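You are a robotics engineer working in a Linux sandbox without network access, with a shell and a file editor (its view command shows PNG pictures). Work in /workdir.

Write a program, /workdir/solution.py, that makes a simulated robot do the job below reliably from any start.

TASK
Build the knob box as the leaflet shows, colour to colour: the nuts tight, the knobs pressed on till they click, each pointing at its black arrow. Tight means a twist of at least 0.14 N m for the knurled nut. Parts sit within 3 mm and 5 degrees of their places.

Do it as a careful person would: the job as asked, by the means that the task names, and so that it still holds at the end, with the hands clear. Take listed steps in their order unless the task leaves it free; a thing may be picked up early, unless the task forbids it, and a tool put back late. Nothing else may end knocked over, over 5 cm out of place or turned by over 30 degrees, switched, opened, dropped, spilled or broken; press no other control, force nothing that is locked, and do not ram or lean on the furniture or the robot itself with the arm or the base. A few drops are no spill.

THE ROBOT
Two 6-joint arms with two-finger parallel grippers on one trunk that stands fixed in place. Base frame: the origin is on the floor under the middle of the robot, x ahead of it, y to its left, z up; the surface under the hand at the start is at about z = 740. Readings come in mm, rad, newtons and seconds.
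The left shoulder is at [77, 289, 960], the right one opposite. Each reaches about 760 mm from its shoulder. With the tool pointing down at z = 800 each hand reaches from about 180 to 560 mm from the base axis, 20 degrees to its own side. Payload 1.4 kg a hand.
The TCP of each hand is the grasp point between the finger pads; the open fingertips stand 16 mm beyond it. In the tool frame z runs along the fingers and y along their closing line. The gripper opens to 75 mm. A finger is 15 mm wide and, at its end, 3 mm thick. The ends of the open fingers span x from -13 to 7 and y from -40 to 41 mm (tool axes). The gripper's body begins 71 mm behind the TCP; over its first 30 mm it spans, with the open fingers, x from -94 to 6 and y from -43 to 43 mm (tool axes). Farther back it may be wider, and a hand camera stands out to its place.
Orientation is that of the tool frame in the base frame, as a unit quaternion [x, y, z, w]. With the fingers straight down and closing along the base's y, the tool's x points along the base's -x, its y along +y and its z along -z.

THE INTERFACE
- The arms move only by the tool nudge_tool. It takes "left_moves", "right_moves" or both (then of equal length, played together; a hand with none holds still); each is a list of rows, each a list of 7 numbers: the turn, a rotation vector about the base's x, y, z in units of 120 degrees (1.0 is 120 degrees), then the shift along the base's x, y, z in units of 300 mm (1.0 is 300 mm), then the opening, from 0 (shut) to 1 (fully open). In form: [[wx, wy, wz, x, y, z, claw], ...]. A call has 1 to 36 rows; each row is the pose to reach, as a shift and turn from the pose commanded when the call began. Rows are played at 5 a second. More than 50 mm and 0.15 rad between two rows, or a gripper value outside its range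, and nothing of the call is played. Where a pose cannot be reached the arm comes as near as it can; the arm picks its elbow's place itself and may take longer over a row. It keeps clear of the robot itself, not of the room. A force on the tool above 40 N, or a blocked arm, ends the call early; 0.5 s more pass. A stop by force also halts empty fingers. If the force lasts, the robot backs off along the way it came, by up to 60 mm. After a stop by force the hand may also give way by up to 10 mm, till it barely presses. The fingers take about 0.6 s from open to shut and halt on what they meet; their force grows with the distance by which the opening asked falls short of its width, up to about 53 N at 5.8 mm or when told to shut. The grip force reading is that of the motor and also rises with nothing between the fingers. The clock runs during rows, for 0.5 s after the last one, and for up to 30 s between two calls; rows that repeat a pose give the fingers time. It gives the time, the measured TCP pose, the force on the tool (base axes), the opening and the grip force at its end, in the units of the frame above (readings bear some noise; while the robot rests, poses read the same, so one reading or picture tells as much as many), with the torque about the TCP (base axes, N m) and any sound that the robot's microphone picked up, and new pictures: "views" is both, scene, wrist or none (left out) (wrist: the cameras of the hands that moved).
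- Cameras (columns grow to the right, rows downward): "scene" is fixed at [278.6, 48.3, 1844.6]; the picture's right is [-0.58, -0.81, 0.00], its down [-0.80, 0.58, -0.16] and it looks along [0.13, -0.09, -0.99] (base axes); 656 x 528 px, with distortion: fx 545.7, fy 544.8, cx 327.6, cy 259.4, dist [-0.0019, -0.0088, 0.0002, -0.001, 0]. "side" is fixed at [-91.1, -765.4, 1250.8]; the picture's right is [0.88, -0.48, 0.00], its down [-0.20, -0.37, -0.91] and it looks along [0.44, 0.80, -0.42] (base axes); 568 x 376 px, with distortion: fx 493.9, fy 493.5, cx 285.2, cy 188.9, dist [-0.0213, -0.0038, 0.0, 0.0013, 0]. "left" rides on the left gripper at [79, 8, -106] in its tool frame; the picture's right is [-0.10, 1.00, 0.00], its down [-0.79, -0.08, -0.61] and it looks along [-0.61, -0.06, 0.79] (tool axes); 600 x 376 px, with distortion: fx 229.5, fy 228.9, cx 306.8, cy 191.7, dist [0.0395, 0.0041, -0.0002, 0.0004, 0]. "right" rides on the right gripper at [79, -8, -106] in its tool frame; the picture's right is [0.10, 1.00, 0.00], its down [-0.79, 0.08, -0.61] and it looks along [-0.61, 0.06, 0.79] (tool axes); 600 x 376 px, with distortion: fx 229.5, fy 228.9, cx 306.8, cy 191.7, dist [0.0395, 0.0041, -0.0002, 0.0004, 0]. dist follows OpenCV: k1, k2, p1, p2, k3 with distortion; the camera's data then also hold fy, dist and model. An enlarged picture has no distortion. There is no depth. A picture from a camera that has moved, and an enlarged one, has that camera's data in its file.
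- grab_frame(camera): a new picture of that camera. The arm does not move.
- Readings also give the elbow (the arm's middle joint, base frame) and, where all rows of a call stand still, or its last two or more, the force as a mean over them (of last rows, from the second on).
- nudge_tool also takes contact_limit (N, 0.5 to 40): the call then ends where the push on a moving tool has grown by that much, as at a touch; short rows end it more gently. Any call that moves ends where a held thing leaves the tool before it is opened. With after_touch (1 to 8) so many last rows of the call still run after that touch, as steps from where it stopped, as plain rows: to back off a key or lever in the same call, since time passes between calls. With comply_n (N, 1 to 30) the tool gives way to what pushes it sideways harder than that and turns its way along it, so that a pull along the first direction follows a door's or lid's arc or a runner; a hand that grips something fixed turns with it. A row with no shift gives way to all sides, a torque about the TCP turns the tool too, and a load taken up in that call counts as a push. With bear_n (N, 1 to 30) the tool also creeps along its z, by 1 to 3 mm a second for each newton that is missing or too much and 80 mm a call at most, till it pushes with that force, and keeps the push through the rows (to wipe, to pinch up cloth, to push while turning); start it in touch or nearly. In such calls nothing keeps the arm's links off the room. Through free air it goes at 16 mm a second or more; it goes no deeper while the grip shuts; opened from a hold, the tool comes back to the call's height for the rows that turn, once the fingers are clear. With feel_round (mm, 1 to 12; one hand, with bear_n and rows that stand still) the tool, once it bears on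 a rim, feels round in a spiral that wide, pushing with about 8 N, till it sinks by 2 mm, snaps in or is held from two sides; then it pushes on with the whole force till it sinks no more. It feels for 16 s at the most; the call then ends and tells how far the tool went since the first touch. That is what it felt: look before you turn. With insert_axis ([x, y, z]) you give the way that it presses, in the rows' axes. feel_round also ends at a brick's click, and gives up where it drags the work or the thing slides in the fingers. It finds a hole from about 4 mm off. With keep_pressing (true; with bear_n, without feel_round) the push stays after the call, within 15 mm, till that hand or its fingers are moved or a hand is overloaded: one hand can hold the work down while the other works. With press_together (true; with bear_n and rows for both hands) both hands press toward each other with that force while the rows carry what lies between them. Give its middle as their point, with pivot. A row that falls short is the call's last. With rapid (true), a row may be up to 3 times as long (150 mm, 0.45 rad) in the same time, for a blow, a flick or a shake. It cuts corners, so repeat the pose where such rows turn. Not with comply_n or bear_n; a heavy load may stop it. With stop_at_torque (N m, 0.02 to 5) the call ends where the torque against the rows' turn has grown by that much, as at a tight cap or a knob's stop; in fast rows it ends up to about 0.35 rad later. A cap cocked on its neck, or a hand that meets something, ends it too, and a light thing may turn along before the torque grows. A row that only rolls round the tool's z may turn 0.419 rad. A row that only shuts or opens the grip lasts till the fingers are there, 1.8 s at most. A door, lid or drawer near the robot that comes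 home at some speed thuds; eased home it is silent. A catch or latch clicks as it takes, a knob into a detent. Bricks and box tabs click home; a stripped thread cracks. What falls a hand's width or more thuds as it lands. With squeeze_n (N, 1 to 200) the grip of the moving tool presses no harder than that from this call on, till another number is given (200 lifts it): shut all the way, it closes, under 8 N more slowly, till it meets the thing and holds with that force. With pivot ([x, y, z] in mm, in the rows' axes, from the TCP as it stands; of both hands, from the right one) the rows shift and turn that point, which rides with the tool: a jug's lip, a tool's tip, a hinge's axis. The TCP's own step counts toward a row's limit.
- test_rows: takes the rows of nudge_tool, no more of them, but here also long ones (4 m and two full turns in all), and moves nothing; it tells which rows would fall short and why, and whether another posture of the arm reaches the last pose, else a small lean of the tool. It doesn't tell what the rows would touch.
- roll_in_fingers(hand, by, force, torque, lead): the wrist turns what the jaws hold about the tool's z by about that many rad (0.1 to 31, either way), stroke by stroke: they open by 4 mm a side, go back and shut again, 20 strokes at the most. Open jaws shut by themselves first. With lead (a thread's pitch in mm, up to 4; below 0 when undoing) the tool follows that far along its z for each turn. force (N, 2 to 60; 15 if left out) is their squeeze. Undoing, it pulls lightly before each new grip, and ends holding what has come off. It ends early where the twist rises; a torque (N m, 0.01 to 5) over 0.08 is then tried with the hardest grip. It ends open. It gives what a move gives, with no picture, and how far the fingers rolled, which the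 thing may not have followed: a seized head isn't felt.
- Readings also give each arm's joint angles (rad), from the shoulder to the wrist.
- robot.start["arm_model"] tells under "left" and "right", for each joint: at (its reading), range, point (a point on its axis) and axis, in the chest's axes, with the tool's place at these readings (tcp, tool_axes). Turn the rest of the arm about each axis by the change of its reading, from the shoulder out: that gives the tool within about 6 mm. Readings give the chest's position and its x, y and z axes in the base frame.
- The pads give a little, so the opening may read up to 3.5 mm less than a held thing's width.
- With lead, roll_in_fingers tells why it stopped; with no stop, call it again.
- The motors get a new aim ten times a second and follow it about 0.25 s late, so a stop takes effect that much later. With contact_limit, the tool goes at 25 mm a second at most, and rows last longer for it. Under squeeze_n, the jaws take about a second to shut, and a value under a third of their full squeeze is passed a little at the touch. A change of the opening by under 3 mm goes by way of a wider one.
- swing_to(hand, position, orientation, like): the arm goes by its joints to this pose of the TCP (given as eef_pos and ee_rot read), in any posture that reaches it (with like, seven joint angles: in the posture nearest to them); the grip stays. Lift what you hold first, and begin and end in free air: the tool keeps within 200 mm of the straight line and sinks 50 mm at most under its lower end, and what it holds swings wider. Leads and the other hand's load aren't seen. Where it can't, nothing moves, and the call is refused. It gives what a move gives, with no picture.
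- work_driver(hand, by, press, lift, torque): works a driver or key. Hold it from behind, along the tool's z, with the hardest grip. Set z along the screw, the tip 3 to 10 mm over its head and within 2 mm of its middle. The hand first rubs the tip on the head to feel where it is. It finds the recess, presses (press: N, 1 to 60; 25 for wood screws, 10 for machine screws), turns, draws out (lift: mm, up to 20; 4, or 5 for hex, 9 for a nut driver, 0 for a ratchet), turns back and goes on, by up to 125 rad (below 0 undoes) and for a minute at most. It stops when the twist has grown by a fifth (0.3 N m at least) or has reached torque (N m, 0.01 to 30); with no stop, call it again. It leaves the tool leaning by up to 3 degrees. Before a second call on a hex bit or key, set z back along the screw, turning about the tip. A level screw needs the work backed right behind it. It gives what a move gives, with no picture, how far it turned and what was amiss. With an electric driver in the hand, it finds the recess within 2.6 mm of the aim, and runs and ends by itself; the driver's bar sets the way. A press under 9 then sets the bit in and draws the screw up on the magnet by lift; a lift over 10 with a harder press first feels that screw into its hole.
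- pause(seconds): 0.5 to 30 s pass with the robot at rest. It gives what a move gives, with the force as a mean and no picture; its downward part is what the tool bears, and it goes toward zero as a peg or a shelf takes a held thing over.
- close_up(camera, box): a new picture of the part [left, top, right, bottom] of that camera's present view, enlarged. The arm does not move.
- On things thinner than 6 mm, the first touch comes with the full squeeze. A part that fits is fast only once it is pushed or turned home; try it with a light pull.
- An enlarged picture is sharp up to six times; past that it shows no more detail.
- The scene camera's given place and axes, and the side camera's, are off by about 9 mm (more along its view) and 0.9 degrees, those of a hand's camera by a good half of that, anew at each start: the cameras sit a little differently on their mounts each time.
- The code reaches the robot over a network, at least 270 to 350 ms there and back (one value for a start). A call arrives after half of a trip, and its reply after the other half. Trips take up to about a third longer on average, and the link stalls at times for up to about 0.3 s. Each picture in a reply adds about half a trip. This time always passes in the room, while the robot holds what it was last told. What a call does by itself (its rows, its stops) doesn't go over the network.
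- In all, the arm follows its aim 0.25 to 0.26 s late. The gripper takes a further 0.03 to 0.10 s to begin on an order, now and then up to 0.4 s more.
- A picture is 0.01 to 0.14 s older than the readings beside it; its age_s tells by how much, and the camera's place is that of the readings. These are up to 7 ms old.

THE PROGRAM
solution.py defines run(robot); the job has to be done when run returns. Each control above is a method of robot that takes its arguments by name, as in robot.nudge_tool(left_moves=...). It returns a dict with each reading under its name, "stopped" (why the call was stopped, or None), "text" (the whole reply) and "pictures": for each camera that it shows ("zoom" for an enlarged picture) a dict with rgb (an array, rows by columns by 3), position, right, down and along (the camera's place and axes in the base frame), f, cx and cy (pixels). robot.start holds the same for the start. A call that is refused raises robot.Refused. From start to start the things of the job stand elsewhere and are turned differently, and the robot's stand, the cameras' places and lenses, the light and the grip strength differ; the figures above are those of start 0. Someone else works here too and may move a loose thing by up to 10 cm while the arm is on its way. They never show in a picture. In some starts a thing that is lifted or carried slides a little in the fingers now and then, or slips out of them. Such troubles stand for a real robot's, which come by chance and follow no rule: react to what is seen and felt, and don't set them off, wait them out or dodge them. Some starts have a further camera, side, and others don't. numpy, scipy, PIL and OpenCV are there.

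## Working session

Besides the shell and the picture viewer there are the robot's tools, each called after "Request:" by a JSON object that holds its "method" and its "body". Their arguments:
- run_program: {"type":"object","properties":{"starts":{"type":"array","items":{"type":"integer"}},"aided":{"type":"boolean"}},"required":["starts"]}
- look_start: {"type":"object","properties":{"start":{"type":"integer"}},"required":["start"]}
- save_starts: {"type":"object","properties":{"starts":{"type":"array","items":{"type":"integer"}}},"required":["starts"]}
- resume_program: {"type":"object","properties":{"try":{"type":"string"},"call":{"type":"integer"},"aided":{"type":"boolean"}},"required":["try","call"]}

Start 0 reads:
t: 0.0
left_eef_pos: [315.0, 112.0, 969.6]
left_ee_rot: [0.004, 1.0, -0.002, 0.004]
left_ft_force: [-0.5, -0.9, 0.8]
left_ft_torque: [0.02, -0.02, 0.0]
left_width: 75.0
left_grip_force: 0.0
left_joint angles: [0.562, 0.304, 0.0, 1.515, 1.314, 1.573, 0.557]
left_elbow: [143.8, 247.1, 1211.8]
right_eef_pos: [262.7, -459.5, 1001.9]
right_ee_rot: [0.002, 1.0, -0.007, 0.0]
right_ft_force: [0.2, 0.2, 0.5]
right_ft_torque: [0.0, 0.01, -0.01]
right_width: 75.0
right_grip_force: 0.0
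right_joint angles: [-0.567, 0.08, 0.0, 1.655, 1.4, 1.583, -0.564]
right_elbow: [95.0, -322.0, 1223.1]
chest position: [0.2, 0.1, 960.1]
chest axes: [[1.0, -0.0004, 0.0], [0.0004, 1.0, 0.0], [0.0, 0.0, 1.0]]
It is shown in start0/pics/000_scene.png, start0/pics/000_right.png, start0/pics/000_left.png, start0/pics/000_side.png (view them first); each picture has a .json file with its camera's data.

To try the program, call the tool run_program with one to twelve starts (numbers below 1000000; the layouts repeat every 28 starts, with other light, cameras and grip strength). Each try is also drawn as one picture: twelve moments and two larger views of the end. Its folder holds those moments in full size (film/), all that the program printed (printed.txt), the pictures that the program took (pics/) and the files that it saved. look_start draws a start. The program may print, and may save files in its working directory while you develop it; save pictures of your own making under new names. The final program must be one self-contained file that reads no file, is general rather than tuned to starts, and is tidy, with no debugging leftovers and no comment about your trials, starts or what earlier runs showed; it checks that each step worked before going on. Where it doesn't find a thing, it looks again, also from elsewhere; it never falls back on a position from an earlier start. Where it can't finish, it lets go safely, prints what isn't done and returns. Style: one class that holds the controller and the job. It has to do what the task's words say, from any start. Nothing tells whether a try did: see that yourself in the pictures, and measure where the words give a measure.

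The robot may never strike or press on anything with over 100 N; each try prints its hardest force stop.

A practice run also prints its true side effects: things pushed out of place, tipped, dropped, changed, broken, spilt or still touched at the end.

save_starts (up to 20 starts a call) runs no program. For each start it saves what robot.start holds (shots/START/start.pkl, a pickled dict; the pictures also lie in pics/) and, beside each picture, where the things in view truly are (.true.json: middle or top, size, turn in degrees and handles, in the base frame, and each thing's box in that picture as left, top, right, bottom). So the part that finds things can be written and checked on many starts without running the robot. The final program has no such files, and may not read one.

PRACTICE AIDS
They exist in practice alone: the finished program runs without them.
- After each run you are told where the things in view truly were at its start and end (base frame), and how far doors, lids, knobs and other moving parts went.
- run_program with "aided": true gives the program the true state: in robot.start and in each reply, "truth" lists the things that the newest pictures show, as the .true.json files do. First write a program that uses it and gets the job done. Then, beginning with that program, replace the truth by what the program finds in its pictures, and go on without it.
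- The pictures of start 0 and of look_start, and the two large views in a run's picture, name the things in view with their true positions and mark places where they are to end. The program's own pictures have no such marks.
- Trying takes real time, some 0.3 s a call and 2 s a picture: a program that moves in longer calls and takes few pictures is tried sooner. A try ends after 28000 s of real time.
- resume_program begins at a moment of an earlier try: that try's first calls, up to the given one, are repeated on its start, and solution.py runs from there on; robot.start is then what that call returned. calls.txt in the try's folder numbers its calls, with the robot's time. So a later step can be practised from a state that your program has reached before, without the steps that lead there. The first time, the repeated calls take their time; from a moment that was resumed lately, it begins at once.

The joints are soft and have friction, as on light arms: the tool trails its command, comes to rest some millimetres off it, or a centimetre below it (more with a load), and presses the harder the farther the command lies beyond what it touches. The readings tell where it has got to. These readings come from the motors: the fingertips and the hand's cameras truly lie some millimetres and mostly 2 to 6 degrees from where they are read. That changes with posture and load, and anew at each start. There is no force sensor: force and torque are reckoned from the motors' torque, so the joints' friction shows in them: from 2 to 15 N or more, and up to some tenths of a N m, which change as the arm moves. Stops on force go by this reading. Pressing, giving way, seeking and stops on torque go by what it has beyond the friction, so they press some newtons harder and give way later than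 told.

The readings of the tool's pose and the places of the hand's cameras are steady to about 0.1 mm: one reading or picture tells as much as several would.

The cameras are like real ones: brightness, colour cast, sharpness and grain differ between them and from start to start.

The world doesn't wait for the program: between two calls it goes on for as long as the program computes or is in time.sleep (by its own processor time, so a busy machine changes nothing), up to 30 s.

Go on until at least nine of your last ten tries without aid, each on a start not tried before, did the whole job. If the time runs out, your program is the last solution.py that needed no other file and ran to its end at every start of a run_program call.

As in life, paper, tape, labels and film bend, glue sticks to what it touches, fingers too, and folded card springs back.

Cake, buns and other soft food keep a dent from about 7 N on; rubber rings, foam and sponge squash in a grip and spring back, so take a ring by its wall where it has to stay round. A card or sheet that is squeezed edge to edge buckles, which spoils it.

```bash
cd /workdir; ls -laR . | head -50; for f in start0/pics/*.json; do echo $f; cat $f; echo; done; nproc; free -g; python3 -c "import cv2, scipy, numpy; print(cv2.__version__, scipy.__version__, numpy.__version__)"; python3 --version
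```

```text
.:
total 16
drwxr-xr-x  4 agent agent 4096 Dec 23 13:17 .
drwxr-xr-x 22 root  root  4096 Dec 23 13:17 ..
drwxr-xr-x  2 agent agent 4096 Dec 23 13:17 pics
drwxr-xr-x  3 agent agent 4096 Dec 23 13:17 start0

./pics:
total 8
drwxr-xr-x 2 agent agent 4096 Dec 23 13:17 .
drwxr-xr-x 4 agent agent 4096 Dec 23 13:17 ..

./start0:
total 12
drwxr-xr-x 3 agent agent 4096 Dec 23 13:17 .
drwxr-xr-x 4 agent agent 4096 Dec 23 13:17 ..
drwxr-xr-x 2 agent agent 4096 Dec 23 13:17 pics

./start0/pics:
total 1564
drwxr-xr-x 2 agent agent   4096 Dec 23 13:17 .
drwxr-xr-x 3 agent agent   4096 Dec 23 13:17 ..
-rw-r--r-- 1 agent agent    276 Jan  1  1970 000_left.json
-rw-r--r-- 1 agent agent 366217 Jan  1  1970 000_left.png
-rw-r--r-- 1 agent agent    274 Jan  1  1970 000_right.json
-rw-r--r-- 1 agent agent 257043 Jan  1  1970 000_right.png
-rw-r--r-- 1 agent agent    275 Jan  1  1970 000_scene.json
-rw-r--r-- 1 agent agent 587055 Jan  1  1970 000_scene.png
-rw-r--r-- 1 agent agent    272 Jan  1  1970 000_side.json
-rw-r--r-- 1 agent agent 358516 Jan  1  1970 000_side.png
start0/pics/000_left.json
{"position": [234.8, 120.4, 1075.6], "right": [0.1051, 0.9945, -0.0032], "down": [0.7804, -0.0805, 0.6201], "along": [0.6163, -0.0676, -0.7846], "f": 229.5, "cx": 306.8, "cy": 191.7, "fy": 228.9, "dist": [0.0395, 0.0041, -0.0002, 0.0004, 0], "model": "radial", "age_s": 0.022}
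start0/pics/000_right.json
{"position": [183.7, -465.1, 1108.3], "right": [-0.0925, 0.9956, -0.0148], "down": [0.7873, 0.0821, 0.611], "along": [0.6095, 0.0449, -0.7915], "f": 229.5, "cx": 306.8, "cy": 191.7, "fy": 228.9, "dist": [0.0395, 0.0041, -0.0002, 0.0004, 0], "model": "radial", "age_s": 0.04}
start0/pics/000_scene.json
{"position": [278.6, 48.3, 1844.6], "right": [-0.5834, -0.8122, 0.0], "down": [-0.8014, 0.5757, -0.1624], "along": [0.1319, -0.0948, -0.9867], "f": 545.7, "cx": 327.6, "cy": 259.4, "fy": 544.8, "dist": [-0.0019, -0.0088, 0.0002, -0.001, 0], "model": "radial", "age_s": 0.045}
start0/pics/000_side.json
{"position": [-91.1, -765.4, 1250.8], "right": [0.8755, -0.4833, 0.0], "down": [-0.2017, -0.3653, -0.9088], "along": [0.4392, 0.7956, -0.4173], "f": 493.9, "cx": 285.2, "cy": 188.9, "fy": 493.5, "dist": [-0.0213, -0.0038, 0.0, 0.0013, 0], "model": "radial", "age_s": 0.04}
2
               total        used        free      shared  buff/cache   available
Mem:               3           0           3           0           0           3
Swap:              0           0           0
4.12.0 1.16.1 2.3.5
Python 3.13.15
```

View /workdir/start0/pics/000_scene.png

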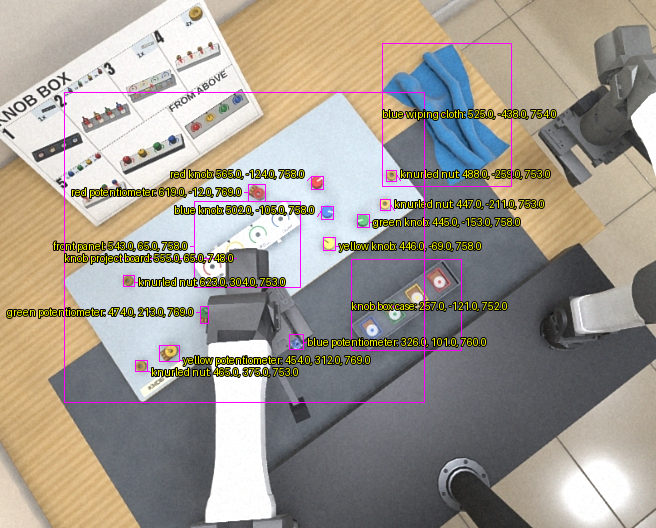

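View /workdir/start0/pics/000_right.png

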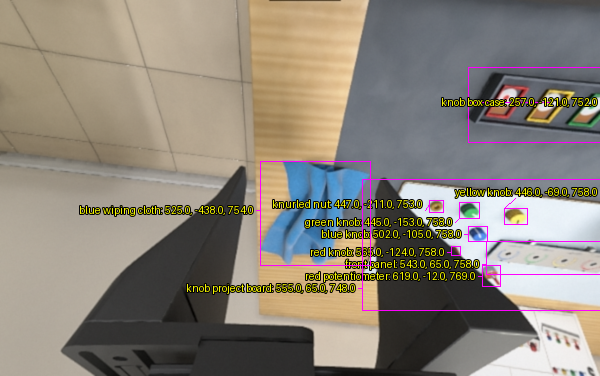

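View /workdir/start0/pics/000_left.png

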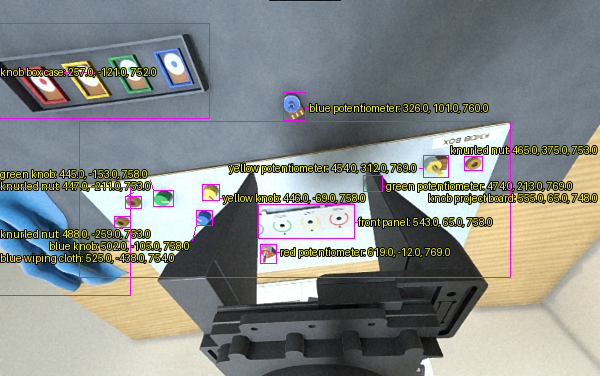

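View /workdir/start0/pics/000_side.png

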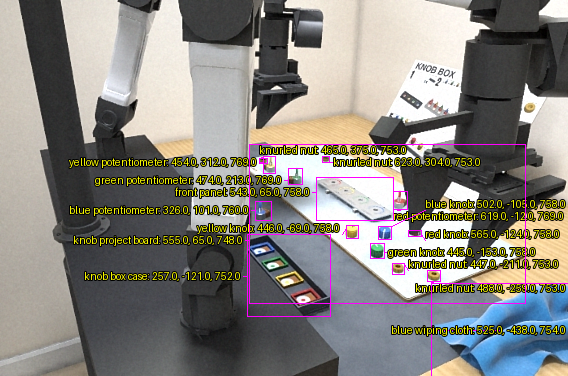

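Request:
{"method": "save_starts", "body": {"starts": [0,1,2,3,4,5,6,7,8,9,10,11,12,13,14,15,16,17,18,19]}}

```text
shots/0: start.pkl, pics/000_scene.true.json, pics/000_right.true.json, pics/000_left.true.json, pics/000_side.true.json
shots/1: start.pkl, pics/000_scene.true.json, pics/000_right.true.json, pics/000_left.true.json, pics/000_side.true.json
shots/2: start.pkl, pics/000_scene.true.json, pics/000_right.true.json, pics/000_left.true.json, pics/000_side.true.json
shots/3: start.pkl, pics/000_scene.true.json, pics/000_right.true.json, pics/000_left.true.json, pics/000_side.true.json
shots/4: start.pkl, pics/000_scene.true.json, pics/000_right.true.json, pics/000_left.true.json, pics/000_side.true.json
shots/5: start.pkl, pics/000_scene.true.json, pics/000_right.true.json, pics/000_left.true.json, pics/000_side.true.json
shots/6: start.pkl, pics/000_scene.true.json, pics/000_right.true.json, pics/000_left.true.json, pics/000_side.true.json
shots/7: start.pkl, pics/000_scene.true.json, pics/000_right.true.json, pics/000_left.true.json, pics/000_side.true.json
shots/8: start.pkl, pics/000_scene.true.json, pics/000_right.true.json, pics/000_left.true.json, pics/000_side.true.json
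shots/9: start.pkl, pics/000_scene.true.json, pics/000_right.true.json, pics/000_left.true.json, pics/000_side.true.json
shots/10: start.pkl, pics/000_scene.true.json, pics/000_right.true.json, pics/000_left.true.json, pics/000_side.true.json
shots/11: start.pkl, pics/000_scene.true.json, pics/000_right.true.json, pics/000_left.true.json, pics/000_side.true.json
shots/12: start.pkl, pics/000_scene.true.json, pics/000_right.true.json, pics/000_left.true.json, pics/000_side.true.json
shots/13: start.pkl, pics/000_scene.true.json, pics/000_right.true.json, pics/000_left.true.json, pics/000_side.true.json
shots/14: start.pkl, pics/000_scene.true.json, pics/000_right.true.json, pics/000_left.true.json, pics/000_side.true.json
shots/15: start.pkl, pics/000_scene.true.json, pics/000_right.true.json, pics/000_left.true.json, pics/000_side.true.json
shots/16: start.pkl, pics/000_scene.true.json, pics/000_right.true.json, pics/000_left.true.json, pics/000_side.true.json
shots/17: start.pkl, pics/000_scene.true.json, pics/000_right.true.json, pics/000_left.true.json, pics/000_side.true.json
shots/18: start.pkl, pics/000_scene.true.json, pics/000_right.true.json, pics/000_left.true.json, pics/000_side.true.json
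shots/19: start.pkl, pics/000_scene.true.json, pics/000_right.true.json, pics/000_left.true.json, pics/000_side.true.json
```

```bash
cd /workdir; cat > solution.py <<'E'
import numpy as np, pickle
from PIL import Image
def run(robot):
    s=robot.start
    print({k:v for k,v in s.items() if k!='pictures'})
    print(dir(robot))
    for i,(cam,box) in enumerate([('scene',[0,0,270,230]),('scene',[0,60,140,200]),('scene',[100,0,240,140]),('scene',[100,70,260,210]),('scene',[40,120,170,230]),('scene',[345,250,465,360]),('scene',[300,165,410,260]),('scene',[190,180,310,290]),('side',[240,140,340,230]),('side',[240,220,340,320]),('side',[310,160,450,290])]):
        r=robot.close_up(camera=cam,box=box)
        print(r['text'])
        print({k:v for k,v in r['pictures']['zoom'].items() if k!='rgb'}, r['pictures']['zoom']['rgb'].shape)
E
```

```text
(no output)
```

Request:
{"method": "run_program", "body": {"starts": [0], "aided": true}}

```text
start 0: the program ran to its end; ended at 6 s after 11 calls; force stops 0; side effects: none; picture: runs/002_start0/film.png
truly, at the start (base frame, mm): knob box case middle [257.0, -121.0, 752.0], turned 89.0 degrees; red potentiometer middle [619.0, -12.0, 769.0], turned 114.0 degrees; yellow potentiometer middle [454.0, 312.0, 769.0], turned -178.0 degrees; green potentiometer middle [474.0, 213.0, 769.0], turned -127.0 degrees; blue potentiometer middle [326.0, 101.0, 760.0], turned 108.0 degrees; front panel middle [543.0, 65.0, 758.0], turned -90.0 degrees; knurled nut middle [465.0, 375.0, 753.0], turned -90.0 degrees; red knob middle [565.0, -124.0, 758.0], turned 179.0 degrees; knurled nut middle [623.0, 304.0, 753.0], turned -105.0 degrees; yellow knob middle [446.0, -69.0, 758.0], turned -70.0 degrees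; knurled nut middle [447.0, -211.0, 753.0], turned -90.0 degrees; green knob middle [445.0, -153.0, 758.0], turned -20.0 degrees; knurled nut middle [488.0, -259.0, 753.0], turned -144.0 degrees; blue knob middle [502.0, -105.0, 758.0], turned 129.0 degrees; knob project board middle [555.0, 65.0, 748.0], turned -90.0 degrees; blue wiping cloth middle [525.0, -438.0, 754.0], its own corners [[651.0, -549.0, 741.0], [653.0, -358.0, 741.0], [401.0, -347.0, 741.0], [395.0, -506.0, 741.0]], 45% lying open
truly, at the end (base frame, mm): knob box case middle [257.0, -121.0, 752.0], turned 89.0 degrees; red potentiometer middle [619.0, -12.0, 769.0], turned 114.0 degrees; yellow potentiometer middle [454.0, 312.0, 769.0], turned -178.0 degrees; green potentiometer middle [474.0, 213.0, 769.0], turned -127.0 degrees; blue potentiometer middle [326.0, 101.0, 760.0], turned 108.0 degrees; front panel middle [543.0, 65.0, 758.0], turned -90.0 degrees; knurled nut middle [465.0, 375.0, 753.0], turned -90.0 degrees; red knob middle [565.0, -124.0, 758.0], turned 179.0 degrees; knurled nut middle [623.0, 304.0, 753.0], turned -105.0 degrees; yellow knob middle [446.0, -69.0, 758.0], turned -70.0 degrees; knurled nut middle [447.0, -211.0, 753.0], turned -90.0 degrees; green knob middle [445.0, -153.0, 758.0], turned -20.0 degrees; knurled nut middle [488.0, -259.0, 753.0], turned -144.0 degrees; blue knob middle [502.0, -105.0, 758.0], turned 129.0 degrees; knob project board middle [555.0, 65.0, 748.0], turned -90.0 degrees; blue wiping cloth middle [525.0, -438.0, 754.0], its own corners [[651.0, -549.0, 741.0], [653.0, -358.0, 741.0], [401.0, -347.0, 741.0], [395.0, -506.0, 741.0]], 45% lying open
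0.8014,  0.5757, -0.1624]), 'along': array([ 0.1319, -0.0948, -0.9867]), 'f': 2046.8, 'cx': 919.0, 'cy': 975.9, 'age_s': 0.039} (527, 656, 3)
3.76 times; it has an f, cx and cy of its own
{'position': array([ 278.6,   48.3, 1844.6]), 'right': array([-0.5834, -0.8122,  0.    ]), 'down': array([-0.8014,  0.5757, -0.1624]), 'along': array([ 0.1319, -0.0948, -0.9867]), 'f': 2049.2, 'cx': 881.9, 'cy': 712.9, 'age_s': 0.046} (527, 656, 3)
4.78 times; it has an f, cx and cy of its own
{'position': array([ 278.6,   48.3, 1844.6]), 'right': array([-0.5834, -0.8122,  0.    ]), 'down': array([-0.8014,  0.5757, -0.1624]), 'along': array([ 0.1319, -0.0948, -0.9867]), 'f': 2608.5, 'cx': 1391.7, 'cy': 668.0, 'age_s': 0.023} (527, 656, 3)
4.78 times; it has an f, cx and cy of its own
{'position': array([ 278.6,   48.3, 1844.6]), 'right': array([-0.5834, -0.8122,  0.    ]), 'down': array([-0.8014,  0.5757, -0.1624]), 'along': array([ 0.1319, -0.0948, -0.9867]), 'f': 2610.4, 'cx': -42.7, 'cy': 45.2, 'age_s': 0.039} (527, 656, 3)
5.54 times; it has an f, cx and cy of its own
{'position': array([ 278.6,   48.3, 1844.6]), 'right': array([-0.5834, -0.8122,  0.    ]), 'down': array([-0.8014,  0.5757, -0.1624]), 'along': array([ 0.1319, -0.0948, -0.9867]), 'f': 3024.7, 'cx': 176.0, 'cy': 524.1, 'age_s': 0.016} (527, 656, 3)
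4.79 times; it has an f, cx and cy of its own
{'position': array([ 278.6,   48.3, 1844.6]), 'right': array([-0.5834, -0.8122,  0.    ]), 'down': array([-0.8014,  0.5757, -0.1624]), 'along': array([ 0.1319, -0.0948, -0.9867]), 'f': 2612.4, 'cx': 699.2, 'cy': 380.7, 'age_s': 0.023} (527, 656, 3)
4.18 times; it has an f, cx and cy of its own
{'position': array([ -91.1, -765.4, 1250.8]), 'right': array([ 0.8755, -0.4833,  0.    ]), 'down': array([-0.2017, -0.3653, -0.9088]), 'along': array([ 0.4392,  0.7956, -0.4173]), 'f': 2063.1, 'cx': 264.0, 'cy': 204.5, 'age_s': 0.049} (377, 568, 3)
3.75 times; it has an f, cx and cy of its own
{'position': array([ -91.1, -765.4, 1250.8]), 'right': array([ 0.8755, -0.4833,  0.    ]), 'down': array([-0.2017, -0.3653, -0.9088]), 'along': array([ 0.4392,  0.7956, -0.4173]), 'f': 1853.6, 'cx': 266.0, 'cy': -117.0, 'age_s': 0.042} (377, 568, 3)
2.89 times; it has an f, cx and cy of its own
{'position': array([ -91.1, -765.4, 1250.8]), 'right': array([ 0.8755, -0.4833,  0.    ]), 'down': array([-0.2017, -0.3653, -0.9088]), 'along': array([ 0.4392,  0.7956, -0.4173]), 'f': 1426.1, 'cx': 9.7, 'cy': 83.4, 'age_s': 0.049} (377, 568, 3)
```

```bash
cd /workdir; ls -R runs/002_start0; head -c 14000 runs/002_start0/printed.txt; echo; cat runs/002_start0/calls.txt; cat shots/0/pics/000_scene.true.json
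```

```text
runs/002_start0:
calls.txt
film
film.png
pics
printed.txt
solution.py

runs/002_start0/film:
00_0s.png
01_0s.png
02_0s.png
03_6s.png
04_6s.png
05_6s.png
06_6s.png
07_6s.png
08_6s.png
09_6s.png
10_6s.png
11_6s.png

runs/002_start0/pics:
000_left.json
000_left.png
000_right.json
000_right.png
000_scene.json
000_scene.png
000_side.json
000_side.png
001_zoom.json
001_zoom.png
002_zoom.json
002_zoom.png
003_zoom.json
003_zoom.png
004_zoom.json
004_zoom.png
005_zoom.json
005_zoom.png
006_zoom.json
006_zoom.png
007_zoom.json
007_zoom.png
008_zoom.json
008_zoom.png
009_zoom.json
009_zoom.png
010_zoom.json
010_zoom.png
011_zoom.json
011_zoom.png
{'stopped': None, 'text': 't: 0.0\nleft_eef_pos: [315.0, 112.0, 969.6]\nleft_ee_rot: [0.004, 1.0, -0.002, 0.004]\nleft_ft_force: [-0.5, -0.9, 0.8]\nleft_ft_torque: [0.02, -0.02, 0.0]\nleft_width: 75.0\nleft_grip_force: 0.0\nleft_joint angles: [0.562, 0.304, 0.0, 1.515, 1.314, 1.573, 0.557]\nleft_elbow: [143.8, 247.1, 1211.8]\nright_eef_pos: [262.7, -459.5, 1001.9]\nright_ee_rot: [0.002, 1.0, -0.007, 0.0]\nright_ft_force: [0.2, 0.2, 0.5]\nright_ft_torque: [0.0, 0.01, -0.01]\nright_width: 75.0\nright_grip_force: 0.0\nright_joint angles: [-0.567, 0.08, 0.0, 1.655, 1.4, 1.583, -0.564]\nright_elbow: [95.0, -322.0, 1223.1]\nchest position: [0.2, 0.1, 960.1]\nchest axes: [[1.0, -0.0004, 0.0], [0.0004, 1.0, 0.0], [0.0, 0.0, 1.0]]', 't': 0.0, 'left_eef_pos': [315.0, 112.0, 969.6], 'left_ee_rot': [0.004, 1.0, -0.002, 0.004], 'left_ft_force': [-0.5, -0.9, 0.8], 'left_ft_torque': [0.02, -0.02, 0.0], 'left_width': 75.0, 'left_grip_force': 0.0, 'left_joint angles': [0.562, 0.304, 0.0, 1.515, 1.314, 1.573, 0.557], 'left_elbow': [143.8, 247.1, 1211.8], 'right_eef_pos': [262.7, -459.5, 1001.9], 'right_ee_rot': [0.002, 1.0, -0.007, 0.0], 'right_ft_force':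 [0.2, 0.2, 0.5], 'right_ft_torque': [0.0, 0.01, -0.01], 'right_width': 75.0, 'right_grip_force': 0.0, 'right_joint angles': [-0.567, 0.08, 0.0, 1.655, 1.4, 1.583, -0.564], 'right_elbow': [95.0, -322.0, 1223.1], 'chest position': [0.2, 0.1, 960.1], 'chest axes': [[1.0, -0.0004, 0.0], [0.0004, 1.0, 0.0], [0.0, 0.0, 1.0]], 'truth': [{'name': 'knob box case', 'centre': [257.0, -121.0, 752.0], 'size': [228.0, 60.0, 23.0], 'yaw': 89.0, 'tilt': 0, 'foot_top_z': [740.0, 763.0]}, {'name': 'red potentiometer', 'centre': [619.0, -12.0, 769.0], 'size': [24.0, 33.0, 40.0], 'yaw': 114.0, 'tilt': 0, 'foot_top_z': [749.0, 789.0]}, {'name': 'yellow potentiometer', 'centre': [454.0, 312.0, 769.0], 'size': [24.0, 33.0, 40.0], 'yaw': -178.0, 'tilt': 0, 'foot_top_z': [749.0, 789.0]}, {'name': 'green potentiometer', 'centre': [474.0, 213.0, 769.0], 'size': [24.0, 33.0, 40.0], 'yaw': -127.0, 'tilt': 0, 'foot_top_z': [749.0, 789.0]}, {'name': 'blue potentiometer', 'centre': [326.0, 101.0, 760.0], 'size': [24.0, 33.0, 40.0], 'yaw': 108.0, 'tilt': 0, 'foot_top_z': [740.0, 780.0]}, {'name': 'front panel', 'centre': [543.0, 65.0, 758.0], 'size': [226.0, 58.0, 3.0], 'yaw': -90.0, 'tilt': 0, 'foot_top_z': [757.0, 760.0]}, {'name': 'knurled nut', 'centre': [465.0, 375.0, 753.0], 'size': [21.0, 21.0, 8.0], 'yaw': -90.0, 'tilt': 0, 'foot_top_z': [749.0, 757.0]}, {'name': 'red knob', 'centre': [565.0, -124.0, 758.0], 'size': [24.0, 24.0, 18.0], 'yaw': 179.0, 'tilt': 0, 'foot_top_z': [749.0, 767.0]}, {'name': 'knurled nut', 'centre': [623.0, 304.0, 753.0], 'size': [21.0, 21.0, 8.0], 'yaw': -105.0, 'tilt': 0, 'foot_top_z': [749.0, 757.0]}, {'name': 'yellow knob', 'centre': [446.0, -69.0, 758.0], 'size': [24.0, 24.0, 18.0], 'yaw': -70.0, 'tilt': 0, 'foot_top_z': [749.0, 767.0]}, {'name': 'knurled nut', 'centre':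 [447.0, -211.0, 753.0], 'size': [21.0, 21.0, 8.0], 'yaw': -90.0, 'tilt': 0, 'foot_top_z': [749.0, 757.0]}, {'name': 'green knob', 'centre': [445.0, -153.0, 758.0], 'size': [24.0, 24.0, 18.0], 'yaw': -20.0, 'tilt': 0, 'foot_top_z': [749.0, 767.0]}, {'name': 'knurled nut', 'centre': [488.0, -259.0, 753.0], 'size': [21.0, 21.0, 8.0], 'yaw': -144.0, 'tilt': 0, 'foot_top_z': [749.0, 757.0]}, {'name': 'blue knob', 'centre': [502.0, -105.0, 758.0], 'size': [24.0, 24.0, 18.0], 'yaw': 129.0, 'tilt': 0, 'foot_top_z': [749.0, 767.0]}, {'name': 'knob project board', 'centre': [555.0, 65.0, 748.0], 'size': [700.0, 300.0, 17.0], 'yaw': -90.0, 'tilt': 0, 'foot_top_z': [740.0, 757.0]}, {'name': 'blue wiping cloth', 'centre': [525.0, -438.0, 754.0], 'corners': [[651.0, -549.0, 741.0], [653.0, -358.0, 741.0], [401.0, -347.0, 741.0], [395.0, -506.0, 741.0]], 'top_z': 788.0, 'own_corners': [[651.0, -549.0, 741.0], [653.0, -358.0, 741.0], [401.0, -347.0, 741.0], [395.0, -506.0, 741.0]], 'lies_open': 0.45}], 'arm_model': {'left': {'at': [0.562, 0.30316, 0.0, 1.5146, 1.31441, 1.57237, 0.55606], 'range': [[-2.58309, 3.01942], [-1.53589, 2.05949], [0.0, 0.0], [0.03491, 3.05433], [-1.53589, 1.53589], [0.03491, 3.10669], [-2.05949, 2.05949]], 'point': [[60.0, 300.0, -40.9], [76.9, 289.3, 0.0], [76.9, 289.3, 0.0], [143.6, 247.3, 252.0], [357.0, 112.9, 250.2], [391.1, 91.5, 176.6], [358.0, 112.4, 140.9]], 'axis': [[0.0, 0.0, -1.0], [0.5329, 0.8462, 0.0], [0.0, 0.0, 0.0], [0.5329, 0.8462, 0.0], [0.5329, 0.8462, 0.0], [0.8461, -0.5329, 0.0094], [-0.0088, 0.0037, 1.0]], 'slides': [False, False, False, False, False, False, False], 'tcp': [315.1, 112.2, 9.6], 'tool_axes': [[-0.9999, 0.006, -0.0088], [0.006, 1.0, -0.0036], [0.0088, -0.0037, -1.0]]}, 'right': {'at': [-0.56688, 0.07976, 0.0, 1.65527, 1.39958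, 1.58301, -0.56339], 'range': [[-2.58309, 3.01942], [-1.53589, 2.05949], [0.0, 0.0], [0.03491, 3.05433], [-1.53589, 1.53589], [0.03491, 3.10669], [-2.05949, 2.05949]], 'point': [[60.0, -300.0, -40.9], [76.9, -310.7, 0.0], [76.9, -310.7, 0.0], [94.6, -322.0, 263.2], [306.8, -457.1, 282.3], [340.5, -478.6, 208.6], [307.2, -457.9, 173.0]], 'axis': [[0.0, 0.0, 1.0], [0.537, 0.8436, 0.0], [0.0, 0.0, 0.0], [0.537, 0.8436, 0.0], [0.537, 0.8436, 0.0], [-0.8436, 0.537, -0.0069], [-0.0007, -0.014, -0.9999]], 'slides': [False, False, False, False, False, False, False], 'tcp': [263.1, -459.6, 42.0], 'tool_axes': [[-1.0, 0.0035, 0.0006], [0.0035, 0.9999, -0.014], [-0.0007, -0.014, -0.9999]]}}}
['Refused', '__class__', '__delattr__', '__dict__', '__dir__', '__doc__', '__eq__', '__firstlineno__', '__format__', '__ge__', '__getattr__', '__getattribute__', '__getstate__', '__gt__', '__hash__', '__init__', '__init_subclass__', '__le__', '__lt__', '__module__', '__ne__', '__new__', '__reduce__', '__reduce_ex__', '__repr__', '__setattr__', '__sizeof__', '__static_attributes__', '__str__', '__subclasshook__', '__weakref__', '_answer', '_n', 'start']
2.28 times; it has an f, cx and cy of its own
{'position': array([ 278.6,   48.3, 1844.6]), 'right': array([-0.5834, -0.8122,  0.    ]), 'down': array([-0.8014,  0.5757, -0.1624]), 'along': array([ 0.1319, -0.0948, -0.9867]), 'f': 1244.4, 'cx': 767.8, 'cy': 594.4, 'age_s': 0.045} (527, 656, 3)
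3.75 times; it has an f, cx and cy of its own
{'position': array([ 278.6,   48.3, 1844.6]), 'right': array([-0.5834, -0.8122,  0.    ]), 'down': array([-0.8014,  0.5757, -0.1624]), 'along': array([ 0.1319, -0.0948, -0.9867]), 'f': 2045.6, 'cx': 1268.6, 'cy': 750.2, 'age_s': 0.042} (527, 656, 3)
3.75 times; it has an f, cx and cy of its own
{'position': array([ 278.6,   48.3, 1844.6]), 'right': array([-0.5834, -0.8122,  0.    ]), 'down': array([-0.8014,  0.5757, -0.1624]), 'along': array([ 0.1319, -0.0948, -0.9867]), 'f': 2046.8, 'cx': 919.0, 'cy': 975.9, 'age_s': 0.039} (527, 656, 3)
3.76 times; it has an f, cx and cy of its own
{'position': array([ 278.6,   48.3, 1844.6]), 'right': array([-0.5834, -0.8122,  0.    ]), 'down': array([-0.8014,  0.5757, -0.1624]), 'along': array([ 0.1319, -0.0948, -0.9867]), 'f': 2049.2, 'cx': 881.9, 'cy': 712.9, 'age_s': 0.046} (527, 656, 3)
4.78 times; it has an f, cx and cy of its own
{'position': array([ 278.6,   48.3, 1844.6]), 'right': array([-0.5834, -0.8122,  0.    ]), 'down': array([-0.8014,  0.5757, -0.1624]), 'along': array([ 0.1319, -0.0948, -0.9867]), 'f': 2608.5, 'cx': 1391.7, 'cy': 668.0, 'age_s': 0.023} (527, 656, 3)
4.78 times; it has an f, cx and cy of its own
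{'position': array([ 278.6,   48.3, 1844.6]), 'right': array([-0.5834, -0.8122,  0.    ]), 'down': array([-0.8014,  0.5757, -0.1624]), 'along': array([ 0.1319, -0.0948, -0.9867]), 'f': 2610.4, 'cx': -42.7, 'cy': 45.2, 'age_s': 0.039} (527, 656, 3)
5.54 times; it has an f, cx and cy of its own
{'position': array([ 278.6,   48.3, 1844.6]), 'right': array([-0.5834, -0.8122,  0.    ]), 'down': array([-0.8014,  0.5757, -0.1624]), 'along': array([ 0.1319, -0.0948, -0.9867]), 'f': 3024.7, 'cx': 176.0, 'cy': 524.1, 'age_s': 0.016} (527, 656, 3)
4.79 times; it has an f, cx and cy of its own
{'position': array([ 278.6,   48.3, 1844.6]), 'right': array([-0.5834, -0.8122,  0.    ]), 'down': array([-0.8014,  0.5757, -0.1624]), 'along': array([ 0.1319, -0.0948, -0.9867]), 'f': 2612.4, 'cx': 699.2, 'cy': 380.7, 'age_s': 0.023} (527, 656, 3)
4.18 times; it has an f, cx and cy of its own
{'position': array([ -91.1, -765.4, 1250.8]), 'right': array([ 0.8755, -0.4833,  0.    ]), 'down': array([-0.2017, -0.3653, -0.9088]), 'along': array([ 0.4392,  0.7956, -0.4173]), 'f': 2063.1, 'cx': 264.0, 'cy': 204.5, 'age_s': 0.049} (377, 568, 3)
3.75 times; it has an f, cx and cy of its own
{'position': array([ -91.1, -765.4, 1250.8]), 'right': array([ 0.8755, -0.4833,  0.    ]), 'down': array([-0.2017, -0.3653, -0.9088]), 'along': array([ 0.4392,  0.7956, -0.4173]), 'f': 1853.6, 'cx': 266.0, 'cy': -117.0, 'age_s': 0.042} (377, 568, 3)
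2.89 times; it has an f, cx and cy of its own
{'position': array([ -91.1, -765.4, 1250.8]), 'right': array([ 0.8755, -0.4833,  0.    ]), 'down': array([-0.2017, -0.3653, -0.9088]), 'along': array([ 0.4392,  0.7956, -0.4173]), 'f': 1426.1, 'cx': 9.7, 'cy': 83.4, 'age_s': 0.049} (377, 568, 3)

1 0.2 s close_up
2 0.7 s close_up
3 1.3 s close_up
4 1.8 s close_up
5 2.3 s close_up
6 2.9 s close_up
7 3.4 s close_up
8 3.9 s close_up
9 4.4 s close_up
10 5.0 s close_up
11 5.5 s close_up
{"time_s": 0.0, "things": [{"name": "knob box case", "centre": [257.0, -121.0, 752.0], "size": [228.0, 60.0, 23.0], "yaw": 89.0, "tilt": 0, "foot_top_z": [740.0, 763.0], "box": [351, 259, 461, 350]}, {"name": "red potentiometer", "centre": [619.0, -12.0, 769.0], "size": [24.0, 33.0, 40.0], "yaw": 114.0, "tilt": 0, "foot_top_z": [749.0, 789.0], "box": [248, 184, 265, 201]}, {"name": "yellow potentiometer", "centre": [454.0, 312.0, 769.0], "size": [24.0, 33.0, 40.0], "yaw": -178.0, "tilt": 0, "foot_top_z": [749.0, 789.0], "box": [159, 345, 179, 361]}, {"name": "green potentiometer", "centre": [474.0, 213.0, 769.0], "size": [24.0, 33.0, 40.0], "yaw": -127.0, "tilt": 0, "foot_top_z": [749.0, 789.0], "box": [200, 306, 208, 323]}, {"name": "blue potentiometer", "centre": [326.0, 101.0, 760.0], "size": [24.0, 33.0, 40.0], "yaw": 108.0, "tilt": 0, "foot_top_z": [740.0, 780.0], "box": [289, 334, 303, 349]}, {"name": "front panel", "centre": [543.0, 65.0, 758.0], "size": [226.0, 58.0, 3.0], "yaw": -90.0, "tilt": 0, "foot_top_z": [757.0, 760.0], "box": [194, 201, 300, 287]}, {"name": "knurled nut", "centre": [465.0, 375.0, 753.0], "size": [21.0, 21.0, 8.0], "yaw": -90.0, "tilt": 0, "foot_top_z": [749.0, 757.0], "box": [135, 360, 147, 371]}, {"name": "red knob", "centre": [565.0, -124.0, 758.0], "size": [24.0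, 24.0, 18.0], "yaw": 179.0, "tilt": 0, "foot_top_z": [749.0, 767.0], "box": [311, 176, 323, 189]}, {"name": "knurled nut", "centre": [623.0, 304.0, 753.0], "size": [21.0, 21.0, 8.0], "yaw": -105.0, "tilt": 0, "foot_top_z": [749.0, 757.0], "box": [123, 275, 134, 286]}, {"name": "yellow knob", "centre": [446.0, -69.0, 758.0], "size": [24.0, 24.0, 18.0], "yaw": -70.0, "tilt": 0, "foot_top_z": [749.0, 767.0], "box": [323, 237, 335, 250]}, {"name": "knurled nut", "centre": [447.0, -211.0, 753.0], "size": [21.0, 21.0, 8.0], "yaw": -90.0, "tilt": 0, "foot_top_z": [749.0, 757.0], "box": [380, 199, 390, 210]}, {"name": "green knob", "centre": [445.0, -153.0, 758.0], "size": [24.0, 24.0, 18.0], "yaw": -20.0, "tilt": 0, "foot_top_z": [749.0, 767.0], "box": [357, 214, 369, 227]}, {"name": "knurled nut", "centre": [488.0, -259.0, 753.0], "size": [21.0, 21.0, 8.0], "yaw": -144.0, "tilt": 0, "foot_top_z": [749.0, 757.0], "box": [386, 170, 396, 181]}, {"name": "blue knob", "centre": [502.0, -105.0, 758.0], "size": [24.0, 24.0, 18.0], "yaw": 129.0, "tilt": 0, "foot_top_z": [749.0, 767.0], "box": [321, 206, 333, 219]}, {"name": "knob project board", "centre": [555.0, 65.0, 748.0], "size": [700.0, 300.0, 17.0], "yaw": -90.0, "tilt": 0, "foot_top_z": [740.0, 757.0], "box": [64, 92, 424, 402]}, {"name": "blue wiping cloth", "centre": [525.0, -438.0, 754.0], "corners": [[651.0, -549.0, 741.0], [653.0, -358.0, 741.0], [401.0, -347.0, 741.0], [395.0, -506.0, 741.0]], "top_z": 788.0, "own_corners": [[651.0, -549.0, 741.0], [653.0, -358.0, 741.0], [401.0, -347.0, 741.0], [395.0, -506.0, 741.0]], "lies_open": 0.45, "box": [382, 43, 511, 186]}]}
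```

View /workdir/runs/002_start0/pics/001_zoom.png

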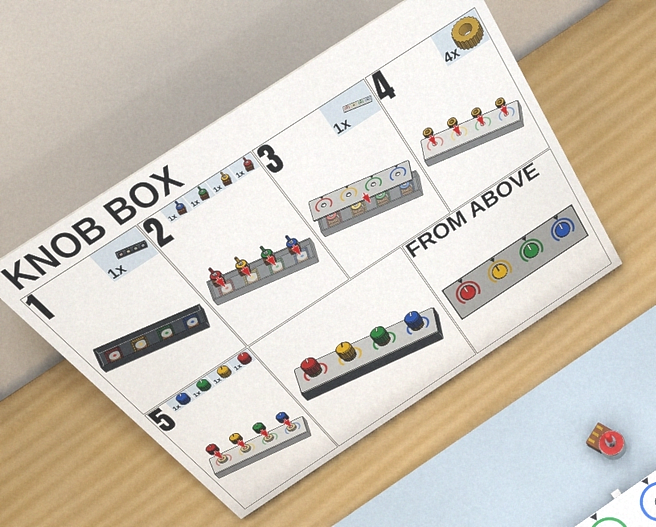

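```bash
cd /workdir; mkdir -p tmp; cat > mont.py <<'E'
import sys
from PIL import Image, ImageDraw
def mont(files,out,cols=2,w=None,label=True):
    ims=[Image.open(f).convert('RGB') if isinstance(f,str) else Image.fromarray(f) for f in files]
    if w: ims=[i.resize((w,int(i.height*w/i.width)),Image.LANCZOS) for i in ims]
    W=max(i.width for i in ims);H=max(i.height for i in ims)
    rows=(len(ims)+cols-1)//cols
    o=Image.new('RGB',(W*cols,H*rows))
    for k,i in enumerate(ims):
        o.paste(i,(W*(k%cols),H*(k//cols)))
        if label and isinstance(files[k],str):
            ImageDraw.Draw(o).text((W*(k%cols)+2,H*(k//cols)+2),'/'.join(files[k].split('/')[-3:]).replace('pics/',''),fill=(255,0,255))
    o.save(out)
if __name__=='__main__':
    mont(sys.argv[4:],sys.argv[1],int(sys.argv[2]),int(sys.argv[3]) or None)
E
python3 mont.py tmp/a.png 2 0 runs/002_start0/pics/00[2345]_zoom.png; python3 mont.py tmp/b.png 2 0 runs/002_start0/pics/0{06,07,08,09,10,11}_zoom.png
```

```text
(no output)
```

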